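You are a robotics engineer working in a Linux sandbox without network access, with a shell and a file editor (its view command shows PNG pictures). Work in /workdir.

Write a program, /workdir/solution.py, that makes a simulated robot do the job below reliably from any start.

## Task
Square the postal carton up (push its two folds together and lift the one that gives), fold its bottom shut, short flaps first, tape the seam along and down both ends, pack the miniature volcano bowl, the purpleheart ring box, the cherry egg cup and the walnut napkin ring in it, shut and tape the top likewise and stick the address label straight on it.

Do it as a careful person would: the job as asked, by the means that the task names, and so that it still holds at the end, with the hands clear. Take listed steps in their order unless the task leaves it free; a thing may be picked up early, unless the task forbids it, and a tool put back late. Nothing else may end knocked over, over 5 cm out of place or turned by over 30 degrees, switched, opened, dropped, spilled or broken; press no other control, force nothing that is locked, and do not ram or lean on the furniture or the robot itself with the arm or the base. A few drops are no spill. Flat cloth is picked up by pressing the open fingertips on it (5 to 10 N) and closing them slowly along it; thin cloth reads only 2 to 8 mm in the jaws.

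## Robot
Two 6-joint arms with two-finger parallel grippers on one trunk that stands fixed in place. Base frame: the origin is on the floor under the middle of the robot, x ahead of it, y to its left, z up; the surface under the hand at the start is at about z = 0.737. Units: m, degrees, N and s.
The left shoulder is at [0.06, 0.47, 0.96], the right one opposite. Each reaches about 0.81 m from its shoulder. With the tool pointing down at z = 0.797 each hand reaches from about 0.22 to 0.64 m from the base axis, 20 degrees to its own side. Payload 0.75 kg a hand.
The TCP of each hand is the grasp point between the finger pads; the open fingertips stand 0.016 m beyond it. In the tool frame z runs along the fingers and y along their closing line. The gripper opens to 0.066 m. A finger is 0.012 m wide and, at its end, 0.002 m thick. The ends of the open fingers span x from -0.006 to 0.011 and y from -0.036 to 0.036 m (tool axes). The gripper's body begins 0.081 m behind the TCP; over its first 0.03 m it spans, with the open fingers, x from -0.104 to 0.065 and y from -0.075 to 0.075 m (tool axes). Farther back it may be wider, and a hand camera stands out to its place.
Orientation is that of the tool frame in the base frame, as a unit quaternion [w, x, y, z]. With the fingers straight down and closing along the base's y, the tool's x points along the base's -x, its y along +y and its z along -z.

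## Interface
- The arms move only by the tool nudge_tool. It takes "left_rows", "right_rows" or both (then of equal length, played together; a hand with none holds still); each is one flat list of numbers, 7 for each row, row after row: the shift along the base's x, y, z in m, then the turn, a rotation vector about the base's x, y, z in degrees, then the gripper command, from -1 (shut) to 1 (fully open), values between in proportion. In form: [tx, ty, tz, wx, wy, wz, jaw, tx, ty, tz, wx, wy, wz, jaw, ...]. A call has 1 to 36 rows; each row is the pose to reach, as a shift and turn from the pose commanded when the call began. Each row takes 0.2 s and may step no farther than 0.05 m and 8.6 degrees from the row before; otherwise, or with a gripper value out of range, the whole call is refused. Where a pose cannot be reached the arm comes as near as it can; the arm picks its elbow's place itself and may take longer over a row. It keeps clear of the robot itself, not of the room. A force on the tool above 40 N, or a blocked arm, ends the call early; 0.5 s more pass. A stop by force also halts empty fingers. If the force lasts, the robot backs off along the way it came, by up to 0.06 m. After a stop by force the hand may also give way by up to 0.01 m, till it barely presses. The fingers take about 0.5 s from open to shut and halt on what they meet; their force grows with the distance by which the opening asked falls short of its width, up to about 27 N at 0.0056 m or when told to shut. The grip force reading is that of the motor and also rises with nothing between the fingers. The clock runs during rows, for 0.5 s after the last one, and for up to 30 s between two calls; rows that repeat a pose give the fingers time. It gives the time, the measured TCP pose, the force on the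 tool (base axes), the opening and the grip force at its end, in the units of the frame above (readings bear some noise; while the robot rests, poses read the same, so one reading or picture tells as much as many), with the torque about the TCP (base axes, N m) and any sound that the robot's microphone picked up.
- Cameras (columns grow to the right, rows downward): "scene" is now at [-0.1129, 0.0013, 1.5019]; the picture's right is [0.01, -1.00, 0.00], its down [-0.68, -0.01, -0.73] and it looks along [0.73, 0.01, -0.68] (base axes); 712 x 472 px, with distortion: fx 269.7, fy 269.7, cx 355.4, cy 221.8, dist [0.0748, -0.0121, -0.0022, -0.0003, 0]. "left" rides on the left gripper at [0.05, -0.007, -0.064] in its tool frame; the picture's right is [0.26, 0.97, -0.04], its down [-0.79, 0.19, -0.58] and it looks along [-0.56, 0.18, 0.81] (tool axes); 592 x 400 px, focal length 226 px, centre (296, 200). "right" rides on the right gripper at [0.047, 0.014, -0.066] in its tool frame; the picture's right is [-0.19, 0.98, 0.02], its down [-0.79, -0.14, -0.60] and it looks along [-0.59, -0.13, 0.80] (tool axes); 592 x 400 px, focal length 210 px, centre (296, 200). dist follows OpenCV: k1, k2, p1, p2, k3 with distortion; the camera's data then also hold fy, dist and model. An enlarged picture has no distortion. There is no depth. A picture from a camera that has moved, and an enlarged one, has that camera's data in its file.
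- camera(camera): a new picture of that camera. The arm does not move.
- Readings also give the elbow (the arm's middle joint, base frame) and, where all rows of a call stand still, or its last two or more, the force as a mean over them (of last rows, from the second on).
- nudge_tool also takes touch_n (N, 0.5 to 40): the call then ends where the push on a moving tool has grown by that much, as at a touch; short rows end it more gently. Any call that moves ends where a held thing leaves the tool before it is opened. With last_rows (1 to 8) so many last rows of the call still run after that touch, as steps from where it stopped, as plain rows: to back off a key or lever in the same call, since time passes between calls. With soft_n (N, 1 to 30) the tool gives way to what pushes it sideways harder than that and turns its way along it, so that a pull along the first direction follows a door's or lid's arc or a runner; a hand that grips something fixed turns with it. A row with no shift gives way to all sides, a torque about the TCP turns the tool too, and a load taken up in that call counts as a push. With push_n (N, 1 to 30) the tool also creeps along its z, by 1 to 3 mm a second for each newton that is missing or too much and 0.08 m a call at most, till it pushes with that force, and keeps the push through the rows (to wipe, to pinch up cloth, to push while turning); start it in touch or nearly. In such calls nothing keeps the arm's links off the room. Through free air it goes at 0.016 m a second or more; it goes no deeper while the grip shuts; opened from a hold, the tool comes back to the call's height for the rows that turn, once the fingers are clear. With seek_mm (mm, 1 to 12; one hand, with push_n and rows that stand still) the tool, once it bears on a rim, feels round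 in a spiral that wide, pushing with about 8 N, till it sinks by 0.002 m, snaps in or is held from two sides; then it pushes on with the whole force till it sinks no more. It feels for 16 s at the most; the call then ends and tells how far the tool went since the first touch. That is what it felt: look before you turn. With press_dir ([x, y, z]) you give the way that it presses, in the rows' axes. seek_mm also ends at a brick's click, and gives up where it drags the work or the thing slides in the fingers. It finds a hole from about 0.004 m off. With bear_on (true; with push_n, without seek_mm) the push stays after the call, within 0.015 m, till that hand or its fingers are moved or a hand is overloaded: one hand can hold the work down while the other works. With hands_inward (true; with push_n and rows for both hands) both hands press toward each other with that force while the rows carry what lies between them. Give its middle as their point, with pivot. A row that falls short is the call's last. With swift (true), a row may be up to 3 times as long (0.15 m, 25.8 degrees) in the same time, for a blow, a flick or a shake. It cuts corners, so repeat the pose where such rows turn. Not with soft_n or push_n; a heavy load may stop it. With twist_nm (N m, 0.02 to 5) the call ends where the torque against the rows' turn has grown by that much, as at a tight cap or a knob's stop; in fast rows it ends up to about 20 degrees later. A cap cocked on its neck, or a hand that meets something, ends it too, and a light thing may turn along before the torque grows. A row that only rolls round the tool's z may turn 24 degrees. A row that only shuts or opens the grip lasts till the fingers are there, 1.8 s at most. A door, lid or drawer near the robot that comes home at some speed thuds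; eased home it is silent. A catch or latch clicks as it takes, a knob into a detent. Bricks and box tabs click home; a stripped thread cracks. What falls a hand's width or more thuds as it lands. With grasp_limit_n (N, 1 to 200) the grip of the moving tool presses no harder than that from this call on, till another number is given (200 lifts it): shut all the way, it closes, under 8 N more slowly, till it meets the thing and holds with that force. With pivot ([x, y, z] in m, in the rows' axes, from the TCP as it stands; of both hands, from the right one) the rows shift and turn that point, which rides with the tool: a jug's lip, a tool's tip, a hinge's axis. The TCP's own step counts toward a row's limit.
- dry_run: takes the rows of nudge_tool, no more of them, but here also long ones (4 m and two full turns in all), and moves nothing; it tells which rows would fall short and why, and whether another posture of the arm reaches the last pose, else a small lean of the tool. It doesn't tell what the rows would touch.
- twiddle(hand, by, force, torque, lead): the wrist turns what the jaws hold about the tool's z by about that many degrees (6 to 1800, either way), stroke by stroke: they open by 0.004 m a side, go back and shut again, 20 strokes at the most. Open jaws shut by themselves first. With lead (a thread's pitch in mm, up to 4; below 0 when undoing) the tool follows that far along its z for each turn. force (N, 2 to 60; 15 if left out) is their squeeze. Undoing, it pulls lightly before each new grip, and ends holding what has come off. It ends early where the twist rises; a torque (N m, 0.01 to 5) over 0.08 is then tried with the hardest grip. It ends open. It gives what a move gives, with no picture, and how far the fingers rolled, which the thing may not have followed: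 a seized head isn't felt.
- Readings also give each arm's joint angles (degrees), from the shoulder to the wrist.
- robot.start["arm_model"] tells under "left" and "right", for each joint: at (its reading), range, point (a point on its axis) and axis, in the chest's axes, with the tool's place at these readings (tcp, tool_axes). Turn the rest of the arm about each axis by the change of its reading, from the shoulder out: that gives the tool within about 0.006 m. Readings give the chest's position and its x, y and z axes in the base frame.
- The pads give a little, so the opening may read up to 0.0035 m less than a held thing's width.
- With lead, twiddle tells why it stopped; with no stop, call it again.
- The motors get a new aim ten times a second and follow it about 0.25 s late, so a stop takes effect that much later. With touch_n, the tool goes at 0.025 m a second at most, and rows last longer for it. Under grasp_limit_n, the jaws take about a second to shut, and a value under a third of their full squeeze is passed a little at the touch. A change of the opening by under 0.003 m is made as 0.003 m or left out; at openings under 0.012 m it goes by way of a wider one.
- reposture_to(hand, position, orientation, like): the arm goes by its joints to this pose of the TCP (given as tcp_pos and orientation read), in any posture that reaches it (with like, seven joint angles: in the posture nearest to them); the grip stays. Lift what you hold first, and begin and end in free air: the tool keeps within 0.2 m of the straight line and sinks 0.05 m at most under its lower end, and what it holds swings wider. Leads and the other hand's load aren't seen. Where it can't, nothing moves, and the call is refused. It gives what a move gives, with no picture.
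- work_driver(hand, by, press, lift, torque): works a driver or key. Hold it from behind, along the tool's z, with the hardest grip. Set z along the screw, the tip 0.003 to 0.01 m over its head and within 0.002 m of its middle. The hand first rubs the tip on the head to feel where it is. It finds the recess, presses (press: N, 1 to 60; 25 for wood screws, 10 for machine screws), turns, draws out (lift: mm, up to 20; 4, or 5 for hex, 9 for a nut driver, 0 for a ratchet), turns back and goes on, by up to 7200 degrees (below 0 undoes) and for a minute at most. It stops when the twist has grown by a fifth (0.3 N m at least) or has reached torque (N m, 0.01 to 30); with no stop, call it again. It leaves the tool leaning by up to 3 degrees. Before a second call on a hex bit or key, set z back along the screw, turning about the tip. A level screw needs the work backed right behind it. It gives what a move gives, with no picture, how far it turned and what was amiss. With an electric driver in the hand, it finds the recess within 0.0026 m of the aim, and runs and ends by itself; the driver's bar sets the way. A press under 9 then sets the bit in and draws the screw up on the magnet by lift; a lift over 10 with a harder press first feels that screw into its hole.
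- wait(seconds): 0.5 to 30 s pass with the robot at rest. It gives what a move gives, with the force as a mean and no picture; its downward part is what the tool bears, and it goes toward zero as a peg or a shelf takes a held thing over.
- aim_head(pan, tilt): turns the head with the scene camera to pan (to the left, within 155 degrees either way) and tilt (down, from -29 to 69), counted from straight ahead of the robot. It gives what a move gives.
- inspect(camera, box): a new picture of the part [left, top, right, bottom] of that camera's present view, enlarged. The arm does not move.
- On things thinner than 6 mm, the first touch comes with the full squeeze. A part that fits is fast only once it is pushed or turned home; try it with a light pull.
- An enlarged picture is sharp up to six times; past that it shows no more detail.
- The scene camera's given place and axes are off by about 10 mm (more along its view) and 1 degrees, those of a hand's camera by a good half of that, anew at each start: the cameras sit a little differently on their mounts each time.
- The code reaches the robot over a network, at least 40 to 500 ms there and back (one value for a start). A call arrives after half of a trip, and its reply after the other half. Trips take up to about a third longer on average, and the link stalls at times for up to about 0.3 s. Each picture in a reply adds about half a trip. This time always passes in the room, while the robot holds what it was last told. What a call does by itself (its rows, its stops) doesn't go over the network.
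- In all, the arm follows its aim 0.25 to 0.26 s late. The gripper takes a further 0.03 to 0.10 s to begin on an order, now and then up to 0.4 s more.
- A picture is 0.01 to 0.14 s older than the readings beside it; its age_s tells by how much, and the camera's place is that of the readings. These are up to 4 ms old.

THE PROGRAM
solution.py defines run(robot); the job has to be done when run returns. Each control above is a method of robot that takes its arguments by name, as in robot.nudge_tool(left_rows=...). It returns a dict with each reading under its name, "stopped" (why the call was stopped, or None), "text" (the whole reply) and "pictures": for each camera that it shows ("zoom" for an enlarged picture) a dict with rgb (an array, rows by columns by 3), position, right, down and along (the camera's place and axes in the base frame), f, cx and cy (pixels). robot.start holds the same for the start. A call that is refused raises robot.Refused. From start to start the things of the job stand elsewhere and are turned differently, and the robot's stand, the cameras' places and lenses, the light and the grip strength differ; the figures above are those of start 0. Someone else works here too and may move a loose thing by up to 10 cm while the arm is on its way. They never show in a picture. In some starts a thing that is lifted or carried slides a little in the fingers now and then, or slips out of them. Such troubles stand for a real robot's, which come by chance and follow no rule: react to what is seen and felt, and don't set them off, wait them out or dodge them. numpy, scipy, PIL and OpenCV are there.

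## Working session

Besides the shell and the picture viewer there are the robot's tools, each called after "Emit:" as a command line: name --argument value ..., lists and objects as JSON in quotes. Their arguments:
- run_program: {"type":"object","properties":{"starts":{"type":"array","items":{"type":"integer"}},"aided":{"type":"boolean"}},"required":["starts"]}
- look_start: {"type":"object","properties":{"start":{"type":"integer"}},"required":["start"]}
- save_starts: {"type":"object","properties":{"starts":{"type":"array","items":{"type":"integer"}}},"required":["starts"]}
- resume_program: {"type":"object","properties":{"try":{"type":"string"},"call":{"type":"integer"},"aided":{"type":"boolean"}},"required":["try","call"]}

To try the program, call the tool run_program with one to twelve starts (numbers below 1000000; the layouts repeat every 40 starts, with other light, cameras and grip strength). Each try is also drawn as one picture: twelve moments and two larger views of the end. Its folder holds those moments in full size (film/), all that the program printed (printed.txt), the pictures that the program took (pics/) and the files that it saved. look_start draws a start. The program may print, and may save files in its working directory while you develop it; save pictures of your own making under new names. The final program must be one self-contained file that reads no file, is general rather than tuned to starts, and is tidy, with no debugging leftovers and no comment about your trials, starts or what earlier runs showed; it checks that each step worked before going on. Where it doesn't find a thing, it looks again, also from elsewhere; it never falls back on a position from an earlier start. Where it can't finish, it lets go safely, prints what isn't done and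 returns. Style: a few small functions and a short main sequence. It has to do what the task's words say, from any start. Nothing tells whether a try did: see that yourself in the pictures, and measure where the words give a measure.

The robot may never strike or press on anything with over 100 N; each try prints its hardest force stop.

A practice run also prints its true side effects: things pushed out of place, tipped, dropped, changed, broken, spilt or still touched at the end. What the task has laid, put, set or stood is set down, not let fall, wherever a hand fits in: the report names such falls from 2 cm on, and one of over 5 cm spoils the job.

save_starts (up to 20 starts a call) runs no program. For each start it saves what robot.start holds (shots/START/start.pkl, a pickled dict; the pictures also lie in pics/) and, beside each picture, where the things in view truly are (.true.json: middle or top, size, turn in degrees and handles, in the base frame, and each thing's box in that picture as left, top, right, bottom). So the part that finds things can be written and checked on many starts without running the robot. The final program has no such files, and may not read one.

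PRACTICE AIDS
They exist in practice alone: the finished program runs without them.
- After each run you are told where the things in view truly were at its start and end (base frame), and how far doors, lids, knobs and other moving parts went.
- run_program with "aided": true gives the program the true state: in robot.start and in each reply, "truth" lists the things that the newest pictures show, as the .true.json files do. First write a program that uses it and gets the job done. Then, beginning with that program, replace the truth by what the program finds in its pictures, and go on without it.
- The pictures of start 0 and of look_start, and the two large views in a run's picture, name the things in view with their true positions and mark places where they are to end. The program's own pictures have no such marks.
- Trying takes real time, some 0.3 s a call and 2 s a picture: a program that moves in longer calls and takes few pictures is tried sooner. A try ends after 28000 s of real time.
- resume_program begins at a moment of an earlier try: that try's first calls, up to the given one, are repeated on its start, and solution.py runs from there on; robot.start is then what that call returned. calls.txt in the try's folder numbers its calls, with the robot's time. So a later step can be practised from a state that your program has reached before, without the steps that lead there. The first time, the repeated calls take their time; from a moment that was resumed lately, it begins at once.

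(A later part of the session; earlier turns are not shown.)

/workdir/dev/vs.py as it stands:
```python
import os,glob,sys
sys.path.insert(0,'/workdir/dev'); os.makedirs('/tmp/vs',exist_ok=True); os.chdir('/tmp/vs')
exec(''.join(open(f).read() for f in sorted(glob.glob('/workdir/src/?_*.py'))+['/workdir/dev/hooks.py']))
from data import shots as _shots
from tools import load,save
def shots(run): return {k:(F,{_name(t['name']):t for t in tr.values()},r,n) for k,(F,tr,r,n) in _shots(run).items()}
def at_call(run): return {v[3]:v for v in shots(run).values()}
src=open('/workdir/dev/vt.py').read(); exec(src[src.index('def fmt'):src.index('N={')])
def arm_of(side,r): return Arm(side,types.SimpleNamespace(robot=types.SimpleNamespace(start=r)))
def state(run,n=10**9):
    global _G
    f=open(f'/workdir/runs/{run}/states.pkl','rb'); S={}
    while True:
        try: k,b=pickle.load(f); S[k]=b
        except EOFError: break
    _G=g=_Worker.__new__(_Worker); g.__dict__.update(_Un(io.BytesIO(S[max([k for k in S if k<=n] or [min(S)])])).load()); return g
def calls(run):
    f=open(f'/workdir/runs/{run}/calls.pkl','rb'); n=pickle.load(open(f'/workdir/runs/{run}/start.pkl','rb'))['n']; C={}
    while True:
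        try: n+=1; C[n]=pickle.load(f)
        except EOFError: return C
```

```bash
cd /workdir; cat dev/pp.py; cat dev/t_mv.py; ls runs/127_start453 runs/127_start453/film; ls runs/127_start453/pics | tail -70 | tr '\n' ' '; echo; cat dev/t421.py; cat dev/res.py
```

```text
# pp.py RUN picno... -> pics/m.png (any build)
import sys,glob,cv2,numpy as np
from PIL import Image
run=sys.argv[1]; N=sys.argv[2:]; c=2 if len(N)<=4 else 3 if len(N)<=9 else 4; w=1320//c; h=w*2//3
ims=[cv2.putText(cv2.resize(np.array(Image.open(glob.glob(f'/workdir/runs/{run}/pics/{int(n):03d}_*.png')[0]).convert('RGB')),(w,h),interpolation=cv2.INTER_AREA),n,(2,16),0,.55,(255,255,0),2) for n in N]
ims+=[0*ims[0]]*(-len(ims)%c)
Image.fromarray(np.vstack([np.hstack(ims[i:i+c]) for i in range(0,len(ims),c)])).save('/workdir/pics/m.png')
from vs import *
run=sys.argv[1]; C=calls(run)
for key in sys.argv[2:]:
    last=None
    for n,(name,kw,r) in C.items():
        t=r.get('truth') or []; t=t['things'] if isinstance(t,dict) else t
        for x in t:
            if key in x['name']:
                c=np.array(x['centre'])
                if last is not None and norm(c-last[1])>.003: print(key,f"{last[0]}..{n}: {fmt((c-last[1])*1000)}")
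                last=n,c
runs/127_start453:
calls.txt
film
film.png
pics
printed.txt
solution.py

runs/127_start453/film:
00_0s.png
01_45s.png
02_96s.png
03_155s.png
04_256s.png
05_403s.png
06_559s.png
07_733s.png
08_914s.png
09_1128s.png
10_1393s.png
11_1658s.png
663_zoom.json 663_zoom.png 665_zoom.json 665_zoom.png 670_zoom.json 670_zoom.png 673_zoom.json 673_zoom.png 675_zoom.json 675_zoom.png 677_zoom.json 677_zoom.png 679_zoom.json 679_zoom.png 681_zoom.json 681_zoom.png 686_zoom.json 686_zoom.png 688_zoom.json 688_zoom.png 691_zoom.json 691_zoom.png 695_zoom.json 695_zoom.png 697_zoom.json 697_zoom.png 700_zoom.json 700_zoom.png 702_zoom.json 702_zoom.png 704_zoom.json 704_zoom.png 710_zoom.json 710_zoom.png 719_zoom.json 719_zoom.png 720_zoom.json 720_zoom.png 721_zoom.json 721_zoom.png 723_right.json 723_right.png 724_zoom.json 724_zoom.png 726_zoom.json 726_zoom.png 727_zoom.json 727_zoom.png 731_zoom.json 731_zoom.png 734_zoom.json 734_zoom.png 735_zoom.json 735_zoom.png 743_zoom.json 743_zoom.png 745_zoom.json 745_zoom.png 757_zoom.json 757_zoom.png 758_zoom.json 758_zoom.png 759_zoom.json 759_zoom.png 778_zoom.json 778_zoom.png 779_zoom.json 779_zoom.png 780_zoom.json 780_zoom.png 
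"""Square a postal carton up, shut and tape its bottom, pack it, shut and tape its top, and label it."""
import re
from collections import namedtuple
from contextlib import suppress
from functools import partial
from itertools import islice, product, takewhile

import cv2
import numpy as np
from numpy.linalg import norm
from scipy.optimize import least_squares
from scipy.spatial import ConvexHull
from scipy.spatial.transform import Rotation as Rot

X, Y, Z = np.eye(3)
SIDE = {"left": 1.0, "right": -1.0}


class Failed(Exception):
    """A step of the job could not be done."""


def unit(v):
    v = np.asarray(v, float)
    return v / norm(v)


def turn(axis, degrees):
    return Rot.from_rotvec(unit(axis) * np.radians(degrees)).as_matrix()


def rotvec(R):
    return np.degrees(Rot.from_matrix(R).as_rotvec())


def tool_axes(along, camera_side):
    """Tool orientation with the fingers along one vector and the camera toward the other."""
    z = unit(along)
    x = unit(camera_side - z * (z @ camera_side))
    return np.column_stack([x, np.cross(z, x), z])


DOWN = tool_axes(-Z, -X)
UPPER, FORE, HAND, KINK = 0.306, 0.300, 0.200, 11.3


def joints(side, p, R):
    """Joint angles that put the TCP at this pose, or None if it is out of reach."""
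    w = p - HAND * R[:, 2] - np.array([0.06, 0.47 * SIDE[side], 0.96])
    r, d = np.hypot(w[0], w[1]), norm(w)
    if d > UPPER + FORE - 1e-3:
        return None
    yaw = np.degrees(np.arctan2(w[1], w[0]))
    bend = np.degrees(np.arccos((d * d - UPPER ** 2 - FORE ** 2) / (2 * UPPER * FORE)))
    lean = np.degrees(np.arctan2(r, w[2]) - np.arccos((d * d + UPPER ** 2 - FORE ** 2) / (2 * UPPER * d)))
    F = turn(Z, yaw) @ turn(Y, lean + bend - 90)
    M = F.T @ R @ np.array([[0, 0, -1], [0, 1, 0], [1, 0, 0.]])
    a, b, c = Rot.from_matrix(M).as_euler("XYX", degrees=True)
    s = -SIDE[side]
    return np.array([s * yaw, lean - KINK, 0, bend + KINK, s * a, b, s * c])


def tool_pose(side, q):
    """Pose of the TCP at these joint angles."""
    s = -SIDE[side]
    upper = turn(Z, s * q[0]) @ turn(Y, q[1] + KINK)
    fore = upper @ turn(Y, q[3] - KINK - 90)
    R = fore @ Rot.from_euler("XYX", [s * q[4], q[5], s * q[6]], degrees=True).as_matrix() @ np.array([[0, 0, 1], [0, 1, 0], [-1, 0, 0.]])
    return np.array([0.06, 0.47 * SIDE[side], 0.96]) + UPPER * upper[:, 2] + FORE * fore[:, 0] + HAND * R[:, 2], R


LOW = np.array([-175, -104, -999, 2, -175, -105, -175.])
HIGH = np.array([175, 70, 999, 178, 175, 126, 175.])
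STIFFNESS = np.array([72, 210, 1, 210, 65, 100, 7.])
SAG = np.array([0, 2.2, 0, 2.0, 4.0, 2.0, 0])
FRICTION = np.array([0.25, 0.03, 0, 0.38, 0.2, 0.1, 0.35])
LOAD_FRICTION = np.array([0, 1.15, 0, 0.3, 0.5, 0.3, 0])
OPEN, SHUT, NO_PUSH = 1.0, -1.0, np.zeros(3)
Pose = namedtuple("Pose", "p R jaw push", defaults=(None, None, None, NO_PUSH))
Tool = namedtuple("Tool", "tip centre weight")
FINGERS = Tool(0.016 * Z, 0 * Z, 0.0)


def tip_at(point, R, jaw=None, push=NO_PUSH):
    """The pose that puts the fingertips at a point, pushing with a force."""
    return Pose(point - 0.016 * R[:, 2], R, jaw, push)


def margin(q):
    """Degrees left to the nearest joint limit."""
    return -99.0 if q is None else float(min((q - LOW).min(), (HIGH - q).min()))


def blend(R0, R1, t):
    return Rot.from_rotvec(np.radians(rotvec(R1 @ R0.T)) * t).as_matrix() @ R0


def strides(a, b, step, swing):
    """How many rows it takes from one pose to another."""
    return max(1, int(np.ceil(max(norm(b.p - a.p) / step, norm(rotvec(b.R @ a.R.T)) / swing, norm(b.push - a.push) / 3))))


def between(a, b, count):
    return [Pose(a.p + (b.p - a.p) * t, blend(a.R, b.R, t), b.jaw, a.push + (b.push - a.push) * t)
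            for t in np.arange(1, count + 1) / count]


class Arm:
    """One arm: where its hand is, the pose wanted of it, and the pose commanded to get there."""
    tool, error = FINGERS, np.zeros(10)

    def __init__(self, side, rig):
        self.side, self.rig, self.trim = side, rig, np.zeros((2, 7))
        self.read(rig.robot.start)
        self.rest(OPEN)

    def move(self, *poses, **options):
        self.rig.move(*({self: pose} for pose in poses), **options)

    def swing(self, pose):
        self.rig.swing(**{self.side: pose})

    def pose(self, q):
        """The true pose at these joint readings. The arm's error is an offset for each joint and a shift of its shoulder."""
        p, R = tool_pose(self.side, q + self.error[:7])
        return Pose(p + self.error[7:], R)

    def angles(self, pose):
        q = joints(self.side, pose.p - self.error[7:], pose.R)
        return None if q is None else q - self.error[:7]

    def read(self, reply):
        s = self.side
        if s + "_tcp_pos" in reply:
            p, self.q, self.force = (np.array(reply[s + key], float) for key in ("_tcp_pos", "_joint angles", "_contact_force"))
            self.told, self.gap = Pose(p, Rot.from_quat(np.roll(reply[s + "_orientation"], -1)).as_matrix()), reply[s + "_finger_gap"]
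            true, (p, R) = self.pose(self.q), tool_pose(s, self.q)
            self.p, self.R = self.told.p + true.p - p, true.R @ R.T @ self.told.R
            self.tip = self.p + 0.016 * self.R[:, 2]

    def command(self, pose):
        """The pose to command next so that the soft, sticky joints come to rest at the wanted one."""
        q = self.angles(pose)
        if q is None:
            return pose
        nudged = [self.pose(q + 0.01 * e) for e in np.eye(7)]
        tip, mass, load = (np.degrees([n.p - pose.p + (n.R - pose.R) @ point for n in nudged]) / 0.01
                           for point in (self.tool.tip, -0.11 * Z, self.tool.centre))
        strain = np.degrees((tip @ pose.push + load[:, 2] * self.tool.weight) / STIFFNESS)
        self.way, self.last = np.clip(self.way + (q + 0.2 * strain - self.last) / 0.15, -1, 1), q + 0.2 * strain
        q = q + strain + SAG * mass[:, 2] + (FRICTION + LOAD_FRICTION * np.abs(mass[:, 2])) * self.way
        return Pose(*tool_pose(self.side, np.clip(q + (self.trim * self.shares()).sum(0), LOW + 0.3, HIGH - 0.3)), pose.jaw)

    def shares(self):
        return np.array([1 + self.way, 1 - self.way]) / 2

    def rest(self, jaw):
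        """Aim at the pose that the arm is in."""
        self.goal, self.way, self.last = Pose(self.p, self.R, jaw), np.zeros(7), self.angles(self)
        self.last = self.q if self.last is None else self.last
        self.sent = self.command(self.goal)

    def learn(self):
        """After a move in free air, what is missing corrects later moves, mostly those the same way."""
        wanted, got = self.angles(self.goal), self.angles(self)
        if wanted is not None and got is not None and abs(got[5]) > 12:
            self.trim = np.clip(self.trim + np.clip(wanted - got, -1, 1) * (0.25 + 0.5 * self.shares()), -2.5, 2.5)


class Rig:
    """The robot with its two arms."""

    def __init__(self, robot):
        self.robot = robot
        self.left, self.right = self.arms = Arm("left", self), Arm("right", self)

    def call(self, name, **arguments):
        reply = getattr(self.robot, name)(**arguments)
        self.left.read(reply)
        self.right.read(reply)
        return reply

    def move(self, *stops, step=0.03, swing=7.0, hold=0, free=False, **options):
        """Straight lines through stops, each a pose for both hands or a dict with that of one."""
        rows = {}
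        for stop in stops:
            stop = stop if isinstance(stop, dict) else dict(zip(self.arms, stop))
            count = max(strides(rows.setdefault(arm, [arm.goal])[-1], pose, step, swing) for arm, pose in stop.items())
            for arm, pose in stop.items():
                rows[arm] += between(rows[arm][-1], pose, count)
        self.play({arm: r[1:] + r[-1:] * hold for arm, r in rows.items()}, free, options)

    def swing(self, left=None, right=None):
        """Through free air joint by joint, over whatever is in the way."""
        ways = {arm: free_way(arm, pose, self.solids()) for arm, pose in zip(self.arms, (left, right))
                if pose and (strides(pose, arm.goal, 0.001, 1) > 1 or pose.jaw not in (None, arm.goal.jaw))}
        if ways:
            count = max(map(len, ways.values()))
            self.play({arm: way + way[-1:] * (count - len(way)) for arm, way in ways.items()}, True, {})

    def play(self, poses, free, options):
        rows = {arm: [(arm.goal, arm.sent)] for arm in poses}
        commands = {arm: [arm.command(pose) for pose in poses[arm]] for arm in poses}
        for i in range(len(next(iter(poses.values())))):
            count = max(strides(rows[arm][-1][1], commands[arm][i], 0.049, 8.4) for arm in poses)
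            for arm in poses:
                rows[arm] += [(poses[arm][i], c) for c in between(rows[arm][-1][1], commands[arm][i], count)]
        rows = {arm: r[1:] for arm, r in rows.items()}
        while all(rows.values()):
            count = min(len(list(takewhile(lambda row: norm(rotvec(row[1].R @ arm.sent.R.T)) < 140, r[:36])))
                        for arm, r in rows.items())
            reply = self.call("nudge_tool", **options, **{
                arm.side + "_rows": [float(v) for _, c in r[:count] for v in (*(c.p - arm.sent.p), *rotvec(c.R @ arm.sent.R.T), c.jaw)]
                for arm, r in rows.items()})
            slip = re.search(r"stopped in row (\d+).*left the tool", reply["text"])
            count = min(count, int(slip[1])) if slip else count
            for arm, r in rows.items():
                arm.goal, arm.sent = r[count - 1]
                rows[arm] = r[count:]
            if reply["stopped"] or "out of reach" in reply["text"]:
                for arm in rows if slip else self.arms:
                    self.stay(arm)
                if not slip or any(arm.goal.jaw == SHUT and arm.gap < 0.001 for arm in rows):
                    raise Failed("a thing slipped from the hand" if slip else "a move was cut short")
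                return self.play({arm: [pose for pose, _ in r] for arm, r in rows.items()}, False, options)
        for arm in rows if free else ():
            if norm(arm.p - poses[arm][-1].p) > 0.022:
                log('  !! resync', arm.side, fmt(1000 * (arm.p - arm.goal.p)))  # dbg
                self.stay(arm)
                arm.move(poses[arm][-1])
            arm.learn()

    def stay(self, arm):
        """After a move that was cut short, aim at the pose that the arm has got to."""
        arm.rest(arm.goal.jaw)
        c = arm.sent
        try:
            self.call("reposture_to", hand=arm.side, position=c.p.tolist(), like=arm.q.tolist(),
                      orientation=np.roll(Rot.from_matrix(c.R).as_quat(), 1).tolist())
        except self.robot.Refused:
            arm.sent = arm.told._replace(jaw=c.jaw)


Solid = namedtuple("Solid", "centre along half round top")
PLATFORM = Solid(np.zeros(3), X, (0.165, 0.7), 0.0, 0.835)
TABLE = Solid(np.zeros(3), X, (2, 2), 0.0, 0.75)
TABLE_BACK = Solid(np.array([0.89, 0, 0]), X, (0.2, 1), 0.0, 1.01)
FINGER = np.array([(x * s, y, z, r) for s in (1, -1) for x, y, z, r in (
    (4, 1, 14, 2), (7, 4, 0, 4.5), (9, 7, -15, 7.5), (11, 12, -35, 12), (13, 12, -58, 13))]) / 1000
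BODY = np.array([(0, y, z, 18) for y in range(-60, 61, 30) for z in (-89, -118)] + [
    (0, 0, -150, 35), (0, 0, -195, 38), (-42, 0, -125, 18), (-88, 0, -120, 26), (52, 0, -78, 12)]) / 1000


def heading(degrees):
    return turn(Z, degrees) @ X


def bearing(v):
    return np.degrees(np.arctan2(v[1], v[0]))


def slope(u, degrees):
    """The direction that rises from a level one by so many degrees."""
    return np.cos(np.radians(degrees)) * u + np.sin(np.radians(degrees)) * Z


def axes(along):
    """Level axes: along, to its left, and up."""
    return np.array([[along[0], -along[1], 0], [along[1], along[0], 0], [0, 0, 1]])


def balls(pose):
    """The hand as a set of balls: their centres and radii."""
    finger = FINGER + [0, (pose.jaw + 1) * 0.0165, 0, 0]
    both = np.vstack([finger, finger * [1, -1, 1, 1], BODY])
    return pose.p + both[:, :3] @ pose.R.T, both[:, 3]


def distance(points, solid):
    """How far points are from an upright block with rounded corners."""
    d = np.abs((points - solid.centre) @ axes(solid.along))[..., :2] - solid.half
    side = norm(np.maximum(d, 0), axis=-1) + np.minimum(d.max(-1), 0) - solid.round
    over = points[..., 2] - solid.top
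    return np.hypot(np.maximum(side, 0), np.maximum(over, 0)) + np.minimum(np.maximum(side, over), 0)


def clearance(pose, solids):
    centres, radii = balls(pose)
    return min(((distance(centres, solid) - radii).min() for solid in solids), default=1)


def ease(arm, poses, solids=()):
    """Above 0 if the arm reaches these poses and touches nothing; 1 with room to spare."""
    worst = 1.0
    for pose in poses:
        q = arm.angles(pose)
        if margin(q) < 0:
< truncated lines 338-1678 >
    """Pinch the label where it stands out from the feeder and peel it off; gives the angle at which the hand holds it."""
    (match, label), solids = see_label(g, above(g.see("label feeder").pose, FEEDER)), g.solids("label feeder")
    if match < 0.3:
        raise Failed("the label is not on the feeder")

    def mark(yaw):
        poses = on_label(label, yaw, 18, 0, 0.05), on_label(label, yaw, 18, 0)
        return min(0.8, ease(g.left, poses, solids), ease(g.left, [on_label(label_place(g.carton), yaw, 27, SHUT)])) - abs(yaw) / 100
    yaw = max(range(-25, 26, 5), key=mark)
    log('  label yaw', yaw, round(mark(yaw), 2))  # dbg
    on = partial(on_label, label, yaw, 18)
    g.approach("label feeder", above(on(0, 0.05), 0.1))
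    g.left.move(on(0, 0.05), on(0, 0.025), step=0.02, free=True)
    g.left.move(on(0), above(on(SHUT), 0.003), step=0.008, hold=3)
    note(g, 'pinch', 'label')  # dbg
    g.left.move(*(above(on(SHUT, 0.3 * up), up) for up in (0.01, 0.1)), step=0.006)
    note(g, 'lifted', 'label')  # dbg
    return yaw


def dab(g, label, along, force, up=0.0):
    return tip_at(label.p + along * label.R[:, 0] + up * Z, tool_axes(slope(g.carton.seam, -75), -g.carton.seam), 0.2, -force * Z)


def lay_label(g):
    """Lay the label beside the seam, set it straight by sight, and pin it with the right hand while the left lets go."""
    yaw, place = take_label(g), label_place(g.carton)
    on = partial(on_label, place, yaw)
    g.left.move(above(on(18, SHUT), 0.1), step=0.02, free=True)
    g.left.move(above(on(18, SHUT), 0.04), above(on(22, SHUT), 0.02), step=0.006)
    for _ in range(4):
        match, label = see_label(g, length=0.06)
        if match < 0.2:
            raise Failed("the label is not in the hand")
        if norm(label.p - place.p) < 0.004 and norm(rotvec(label.R @ place.R.T)) < 1.5:
            break
        on = partial(on_label, moved(on.args[0], place.R @ label.R.T, label.p, place.p), yaw)
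        g.left.move(above(on(22, SHUT), 0.035), above(on(22, SHUT), 0.02), step=0.004)
    g.left.move(above(on(27, SHUT), 0.009), step=0.004)
    g.right.swing(dab(g, label, 0.04, 0, 0.1))
    g.right.move(dab(g, label, 0.04, 0, 0.02), free=True)
    g.right.move(dab(g, label, 0.04, 0), dab(g, label, 0.04, 7), step=0.006)
    note(g, 'pinned', 'label')  # dbg
    g.left.move(g.left.goal._replace(jaw=-0.8), hold=2)
    g.left.move(above(on(27, -0.8, 0.04), 0.011), step=0.004)
    g.left.move(above(shifted(on(27, -0.8, 0.06), 0.14 * g.carton.left)))
    g.right.move(above(g.right.goal))


def press_label(g):
    """Dab the label on all along; wiping would drag the box."""
    on = partial(dab, g, see_label(g)[1])
    g.right.swing(on(0.049, 0, 0.08))
    for along in np.linspace(0.049, -0.049, 7):
        g.right.move(on(along, 0, 0.012), free=True)
        g.right.move(on(along, 0), *3 * [on(along, 7)], on(along, 0, 0.012), step=0.006)
    g.right.move(above(g.right.goal))
    g.pressed = True


def labelled(g):
    match, label = see_label(g)
    return g.pressed and match > 0.3 and abs(label.R[:, 0] @ g.carton.left) < 0.09


def lift_clear(arm, height):
    """Draw a hand back and take it up; by the shoulder alone where that is out of reach."""
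    way = [above(shifted(arm.goal, -0.035 * arm.R[:, 2]), up) for up in (0.005, height - 0.02)]
    arm.move(*way if ease(arm, way) > -0.5 else [arm.pose(arm.q - 15 * np.eye(7)[1])._replace(jaw=arm.goal.jaw)], step=0.015)


def let_go(g):
    """Put down what the hands hold, take them clear and see where a lost gun lies."""
    trouble = Failed, g.robot.Refused
    if g.right.tool.weight and g.right.gap > 0.012:
        with suppress(*trouble):
            lift_clear(g.right, np.clip(1.1 - g.right.p[2], 0.09, 0.14))
        with suppress(*trouble):
            put_gun(g)
    for arm in g.arms:
        arm.tool = FINGERS
        with suppress(*trouble):
            g.call("wait", seconds=1)
            if arm.goal.jaw == SHUT and arm.gap > 0.001:
                feel_down(arm, 0.25)
            arm.move(Pose(arm.p, arm.R, min(OPEN, (arm.gap + 0.012) / 0.033 - 1)), hold=2, grasp_limit_n=200)
            lift_clear(arm, np.clip(1 - arm.p[2], 0.04, 0.2))
    if g.gun_out:
        with suppress(*trouble):
            see_fallen_gun(g)


def until(g, step, done):
    """Take a step, and again as long as a look shows that it is not done."""
    reason = "it did not work"
    for g.attempt in range(6):
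        g.hoped = []
        begin(g, step)  # dbg
        try:
            centre_box(g)
            step(g)
        except (Failed, g.robot.Refused) as trouble:
            reason = trouble
            note(g, f'FAILED {trouble} @{traceback.extract_tb(trouble.__traceback__)[1].lineno}')  # dbg
            let_go(g)
        see_carton(g, *g.hoped, g.carton)
        with suppress(Failed):
            if done(g):
                return
    raise Failed(reason)


def shutting(end):
    return [(f"folding the short {end} flaps", fold_short_flaps, lambda g: min(g.carton.flaps[1::2]) > 82 - 5 * g.attempt),
            (f"folding the long {end} flaps", fold_long_flaps, lambda g: min(g.carton.flaps[::2]) > 48 - 6 * g.attempt),
            (f"taping the {end}", tape, taped)]


GUN_BACK = "putting the tape gun back", tidy_up, lambda g: not g.gun_out
JOB = [("squaring the carton up", square_up, lambda g: g.carton.angle > 75),
       ("standing it on end", stand, lambda g: g.carton.upright),
       *shutting("bottom"),
       GUN_BACK,
       ("turning it over", tip_over, lambda g: g.carton.upright and g.carton.base),
       ("spreading the top flaps", spread_flaps, lambda g: max(g.carton.flaps[::2]) < 15 * g.attempt - 6),
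       *((f"packing thing {k}", pack_one, lambda g, k=k: len(unpacked(g)) <= 4 - k) for k in (1, 2, 3, 4)),
       *shutting("top"),
       ("laying the label on", lay_label, lambda g: see_label(g)[0] > 0.3),
       ("pressing it on straight", press_label, labelled),
       GUN_BACK]


def run(robot):
    g, to_do = Worker(robot), list(JOB)
    try:
        survey(g)
        while to_do:
            until(g, *to_do[0][1:])
            del to_do[0]
        print("The carton is packed, taped and labelled.")
    except Exception as trouble:
        let_go(g)
        print(f"Stopped, as {trouble}. Not done: " + "; ".join(name for name, _, _ in to_do))

import io, json, pickle, traceback, types, time
_calls = open('calls.pkl', 'wb'); _log = open('log.txt', 'w'); _states = open('states.pkl', 'wb')
np.set_printoptions(precision=4, suppress=True, linewidth=200)
STATE = None; STOP = 99; MAXTRY = 9; NOTES = True
def log(*a, **k): print(*a, file=_log, flush=True, **k)
def V(*a): return np.array(a, float)
def fmt(v): return ' '.join(f'{x:.0f}' for x in v)
class _Pk(pickle.Pickler):
    def persistent_id(self, o):
        if isinstance(o, Rig): return '_G'
        return o.__name__ if isinstance(o, (type, types.FunctionType)) and globals().get(o.__name__) is o else None
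class _Un(pickle.Unpickler):
    def persistent_load(self, k): return globals()[k]
def _name(n):
    for k in (*ITEMS, 'tape gun'):
        if n.endswith(k) and 'goal' not in n: return k
    return n.replace('postal carton ', '').replace('address ', '')
_Worker = Worker
class Worker(_Worker):
    def __init__(self, robot):
        globals()['_G'] = self; self.truth = {}; self.n = 0; self.clock = 0
        if STATE: self.robot = robot; self.__dict__.update(_Un(io.BytesIO(STATE)).load()); self.gun_home = self.things['tape gun']._replace(place=(*self.gun_home.p[:2], bearing(self.gun_home.R[:, 0]))) if hasattr(self.gun_home, 'R') else self.gun_home
        else: self.robot = robot; self.take(robot.start); super().__init__(robot)
        pickle.dump(dict({k: v for k, v in robot.start.items() if k != 'pictures'}, n=self.n if STATE else 0), open('start.pkl', 'wb'))
    def take(self, r):
        tr = r.get("truth") or []
        for t in (tr['things'] if isinstance(tr, dict) else tr): t['n'] = self.n; self.truth[_name(t['name'])] = t
    def call(self, name, **kw):
        self.n += 1
        try: r = super().call(name, **kw)
        except self.robot.Refused as e: log('  ! refused', self.n, name, str(e)[:150]); pickle.dump(('refused', kw, {}), _calls); raise
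        self.take(r); self.clock = r.get('clock', self.clock)
        pickle.dump((name, kw, {k: v for k, v in r.items() if k != 'pictures'}), _calls); _calls.flush()
        if name not in ('inspect', 'camera'):
            extra = [l.split('; the commanded')[0][:130] for l in r['text'].split('\n') if l and not l.startswith(('left_', 'right_', 'left joints', 'right joints', 'chest', 'head', 'clock', 'stops so far'))]
            for l in extra: log(f'<{l[7:]}>', end=' ') if l.startswith('heard') else log('  !', self.n, l)
        return r
    def play(self, poses, free, options):
        for a in poses:
            q = a.q; worst = 99; sing = 99
            for P in poses[a]:
                q2 = a.angles(P); worst = min(worst, margin(q2)); q = q if q2 is None else q2; sing = min(sing, abs(q[5]))
            if worst < 1 or sing < 8: log('  !! limit', self.n + 1, a.side, round(worst), 'sing', round(sing), fmt(q), where())
        return super().play(poses, free, options)
def where():
    return '/'.join(f'{f.name}:{f.lineno}' for f in traceback.extract_stack() if f.name not in ('<module>', 'run', 'until', 'move', 'swing', 'play', 'where', 'go', 'approach', 'nudge_tool', 'call'))[-40:]
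def true_carton(g):
    T = {k: t for k, t in g.truth.items() if t['n'] == g.n}
    if 'postal carton' not in T: return None
    t = T['postal carton']; W = [T[k] for k in ('left wall', 'right wall', 'back wall') if k in T]
    c = (V(*t['centre']) + V(*T['back wall']['centre'])) / 2 if 'back wall' in T else None
    return c, t, (180 - W[0]['now'] if 'back' in W[0]['name'] else W[0]['now']) if W else -1, ' '.join(sorted(''.join(w[0] for w in k.split()[:2][::-1]) + f"{v['now']:.0f}" for k, v in T.items() if k.endswith('flap') and abs(v['now']) > 2))
def seen(g, name, thing, match):
    s = f'  {g.n} {name} {match:.2f} {fmt(V(*thing.place[:2]) * 1000)} {fmt(thing.place[2:3] if name != "carton" else thing.place[2:])}'
    if name == 'carton':
        tc = true_carton(g)
        if tc: s += f" | e {fmt((thing.place[:2] - tc[0][:2]) * 1000) if tc[0] is not None else '?'} yaw {tc[1]['yaw']:.0f} tilt {tc[1]['tilt']} a {tc[2]:.0f} {tc[3]}"
    else:
        t = g.truth.get('label' if 'label' in name else name)
        if t and t['n'] == g.n: s += f" | e {fmt((V(*thing.place[:2]) - t['centre'][:2]) * 1000)} yaw {t.get('yaw', 0):.0f}" + (f" TILT {t['tilt']}" if t.get('tilt') else '')
        if name in ITEMS and match > .45 and (not t or t['n'] != g.n or norm(V(*thing.place[:2]) - t['centre'][:2]) < .004): return
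    log(s)
def note(g, text, key='carton'):
    if not NOTES: return log(f'  {g.n} {text}')
    P = {'carton': V(.41, -.13, .84), 'label': g.left.tip}.get(key)
    if P is None: P = min((a.tip for a in g.arms), key=lambda p: p[2])
    g.look(P, .22 if key in ('carton', 'tape gun') else .12); s = ''
    if key == 'carton':
        tc = true_carton(g)
        if tc: s = f"{fmt(V(*tc[1]['centre']) * 1000)} yaw {tc[1]['yaw']:.0f} tilt {tc[1]['tilt']} a {tc[2]:.0f} {tc[3]}"
    elif key in g.truth and g.truth[key]['n'] == g.n:
        t = g.truth[key]; s = f"{fmt(V(*t['centre']) * 1000)} yaw {t.get('yaw', 0):.0f} tilt {t.get('tilt')} z {fmt((V(*t['foot_top_z']) - g.table) * 1000)} tip {fmt((P - g.table * Z) * 1000)}"
    log(f'  {g.n} {text}:', s, *(f"| {a.side[0]} {fmt((a.p - a.goal.p) * 1000)} F {fmt(a.force)} g {a.gap * 1000:.0f}" for a, p in zip(g.arms, PARK) if norm(a.p - p.p) > .05))
def gun_true(g, guess):
    t = g.truth['tape gun']; c = V(*t['centre']); h = V(*t['handles'][0]) - c
    def res(w):
        R = Rot.from_rotvec(w).as_matrix() @ guess
        return np.r_[(R @ V(-.093, -.018, 0) - h) / .0006, (np.degrees(np.arccos(np.clip(R[2, 2], -1, 1))) - t['tilt']) / .4, (np.abs(R[2]) @ V(.307, .125, .058) - np.diff(t['foot_top_z'])) / .001, np.cross(R[:,1],g.right.R[:,1]) * 40]
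    return c, Rot.from_rotvec(min((least_squares(res, g.right.R[:,1]*k + 1e-3) for k in (-.7,0,.7)),key=lambda r:r.cost).x).as_matrix() @ guess
def note_gun(t, match, first):
    g = t.g; gun = t.gun(t.error); r = gun.p + gun.R @ ROLLER; B = axes(-g.carton.seam); s = f'  {g.n} {match:.2f}'
    if first: s += f' held {fmt((r - t.arm.p) @ t.arm.R * 1000)} rot {fmt(t.error[3:])}'
    if g.truth.get('tape gun', {}).get('n') == g.n:
        c, G = gun_true(g, g.right.R @ HELD.R); true = c + G @ (ROLLER - .029 * Z); tc = true_carton(g); s += f' e {fmt((r - true) @ B * 1000)}'
        F = [v['centre'] for k, v in g.truth.items() if k.endswith('flap') and k.split()[0] in ('front', 'back') and v['centre'][2] > g.carton.lid[2] - .02 and v['n'] == g.n]
        if len(F) == 2 and not first:
            lid = np.mean(F, 0) + .002 * Z; Bt = axes(-heading((tc[1]['yaw'] + 90) % 180 - 90)) if tc else B
            s += f' box {fmt((g.carton.lid - lid) @ B * 1000)} TRUE {fmt((true - lid) @ Bt * 1000)}'
    log(s, end='\n' if first else ' ')
def begin(g, step):
    log(f'== {g.k} {step.__name__} #{g.attempt} call {g.n} t {g.clock:.0f} cpu {time.process_time():.0f}')
    if g.attempt >= MAXTRY and step in (tape, square_up): raise RuntimeError('maxtry')
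    b = io.BytesIO(); _Pk(b).dump({k: v for k, v in g.__dict__.items() if k not in ('robot', 'truth')})
    pickle.dump((g.n, b.getvalue()), _states); _states.flush()
def run(robot):
    g = Worker(robot)
    try:
        if not STATE:
            survey(g); g.k = 0
            if 'postal carton' in g.truth: log('table e', round(1000 * (g.table - g.truth['postal carton']['foot_top_z'][0]), 1))
        for g.k in range(g.k, min(STOP, len(JOB))): until(g, *JOB[g.k][1:])
        g.k += 1; begin(g, run); log('DONE')
    except Exception:
        log('ABORT', traceback.format_exc()[-350:]); let_go(g)
STOP = 99
def run(robot):
    g = Worker(robot); g.k = len(JOB) - 1
    try:
        g.swing(*PARK); calibrate(g); g.table = 0.7458
        g.matches['carton'] = 0.3
        see_carton(g, Carton(V(.444, -.117, .798), -35, 90, UPRIGHT, LEVEL, True))
        for n, p in (('label feeder', (.614, .147, -16)), ('screw rack', (.495, .294, 28)), ('tape gun', (.475, -.43, 180))):
            g.things[n] = Thing(partial(rigid_shape, n), g.table, p, (0.005, 0.005, 5))
        g.matches['tape gun'] = 0.6; g.gun_home = g.things['tape gun']._replace(place=(.475, -.43, 10)); g.gun_out = True
        let_go(g)
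        until(g, *JOB[-1][1:]); log('DONE')
    except Exception:
        log('ABORT', traceback.format_exc()[-650:]); let_go(g)
#!/usr/bin/env python3
import sys,pickle,glob
d=sorted(glob.glob(f'/workdir/runs/{sys.argv[1]}*'))[0]; f=open(d+'/states.pkl','rb'); S={}
while True:
    try: n,b=pickle.load(f); S[n]=b
    except EOFError: break
n=int(sys.argv[2]) if len(sys.argv)>2 else max(S)
open('/workdir/dev/st.py','w').write(f'\nSTATE={S[n]!r}\n'); print(d,n)
```

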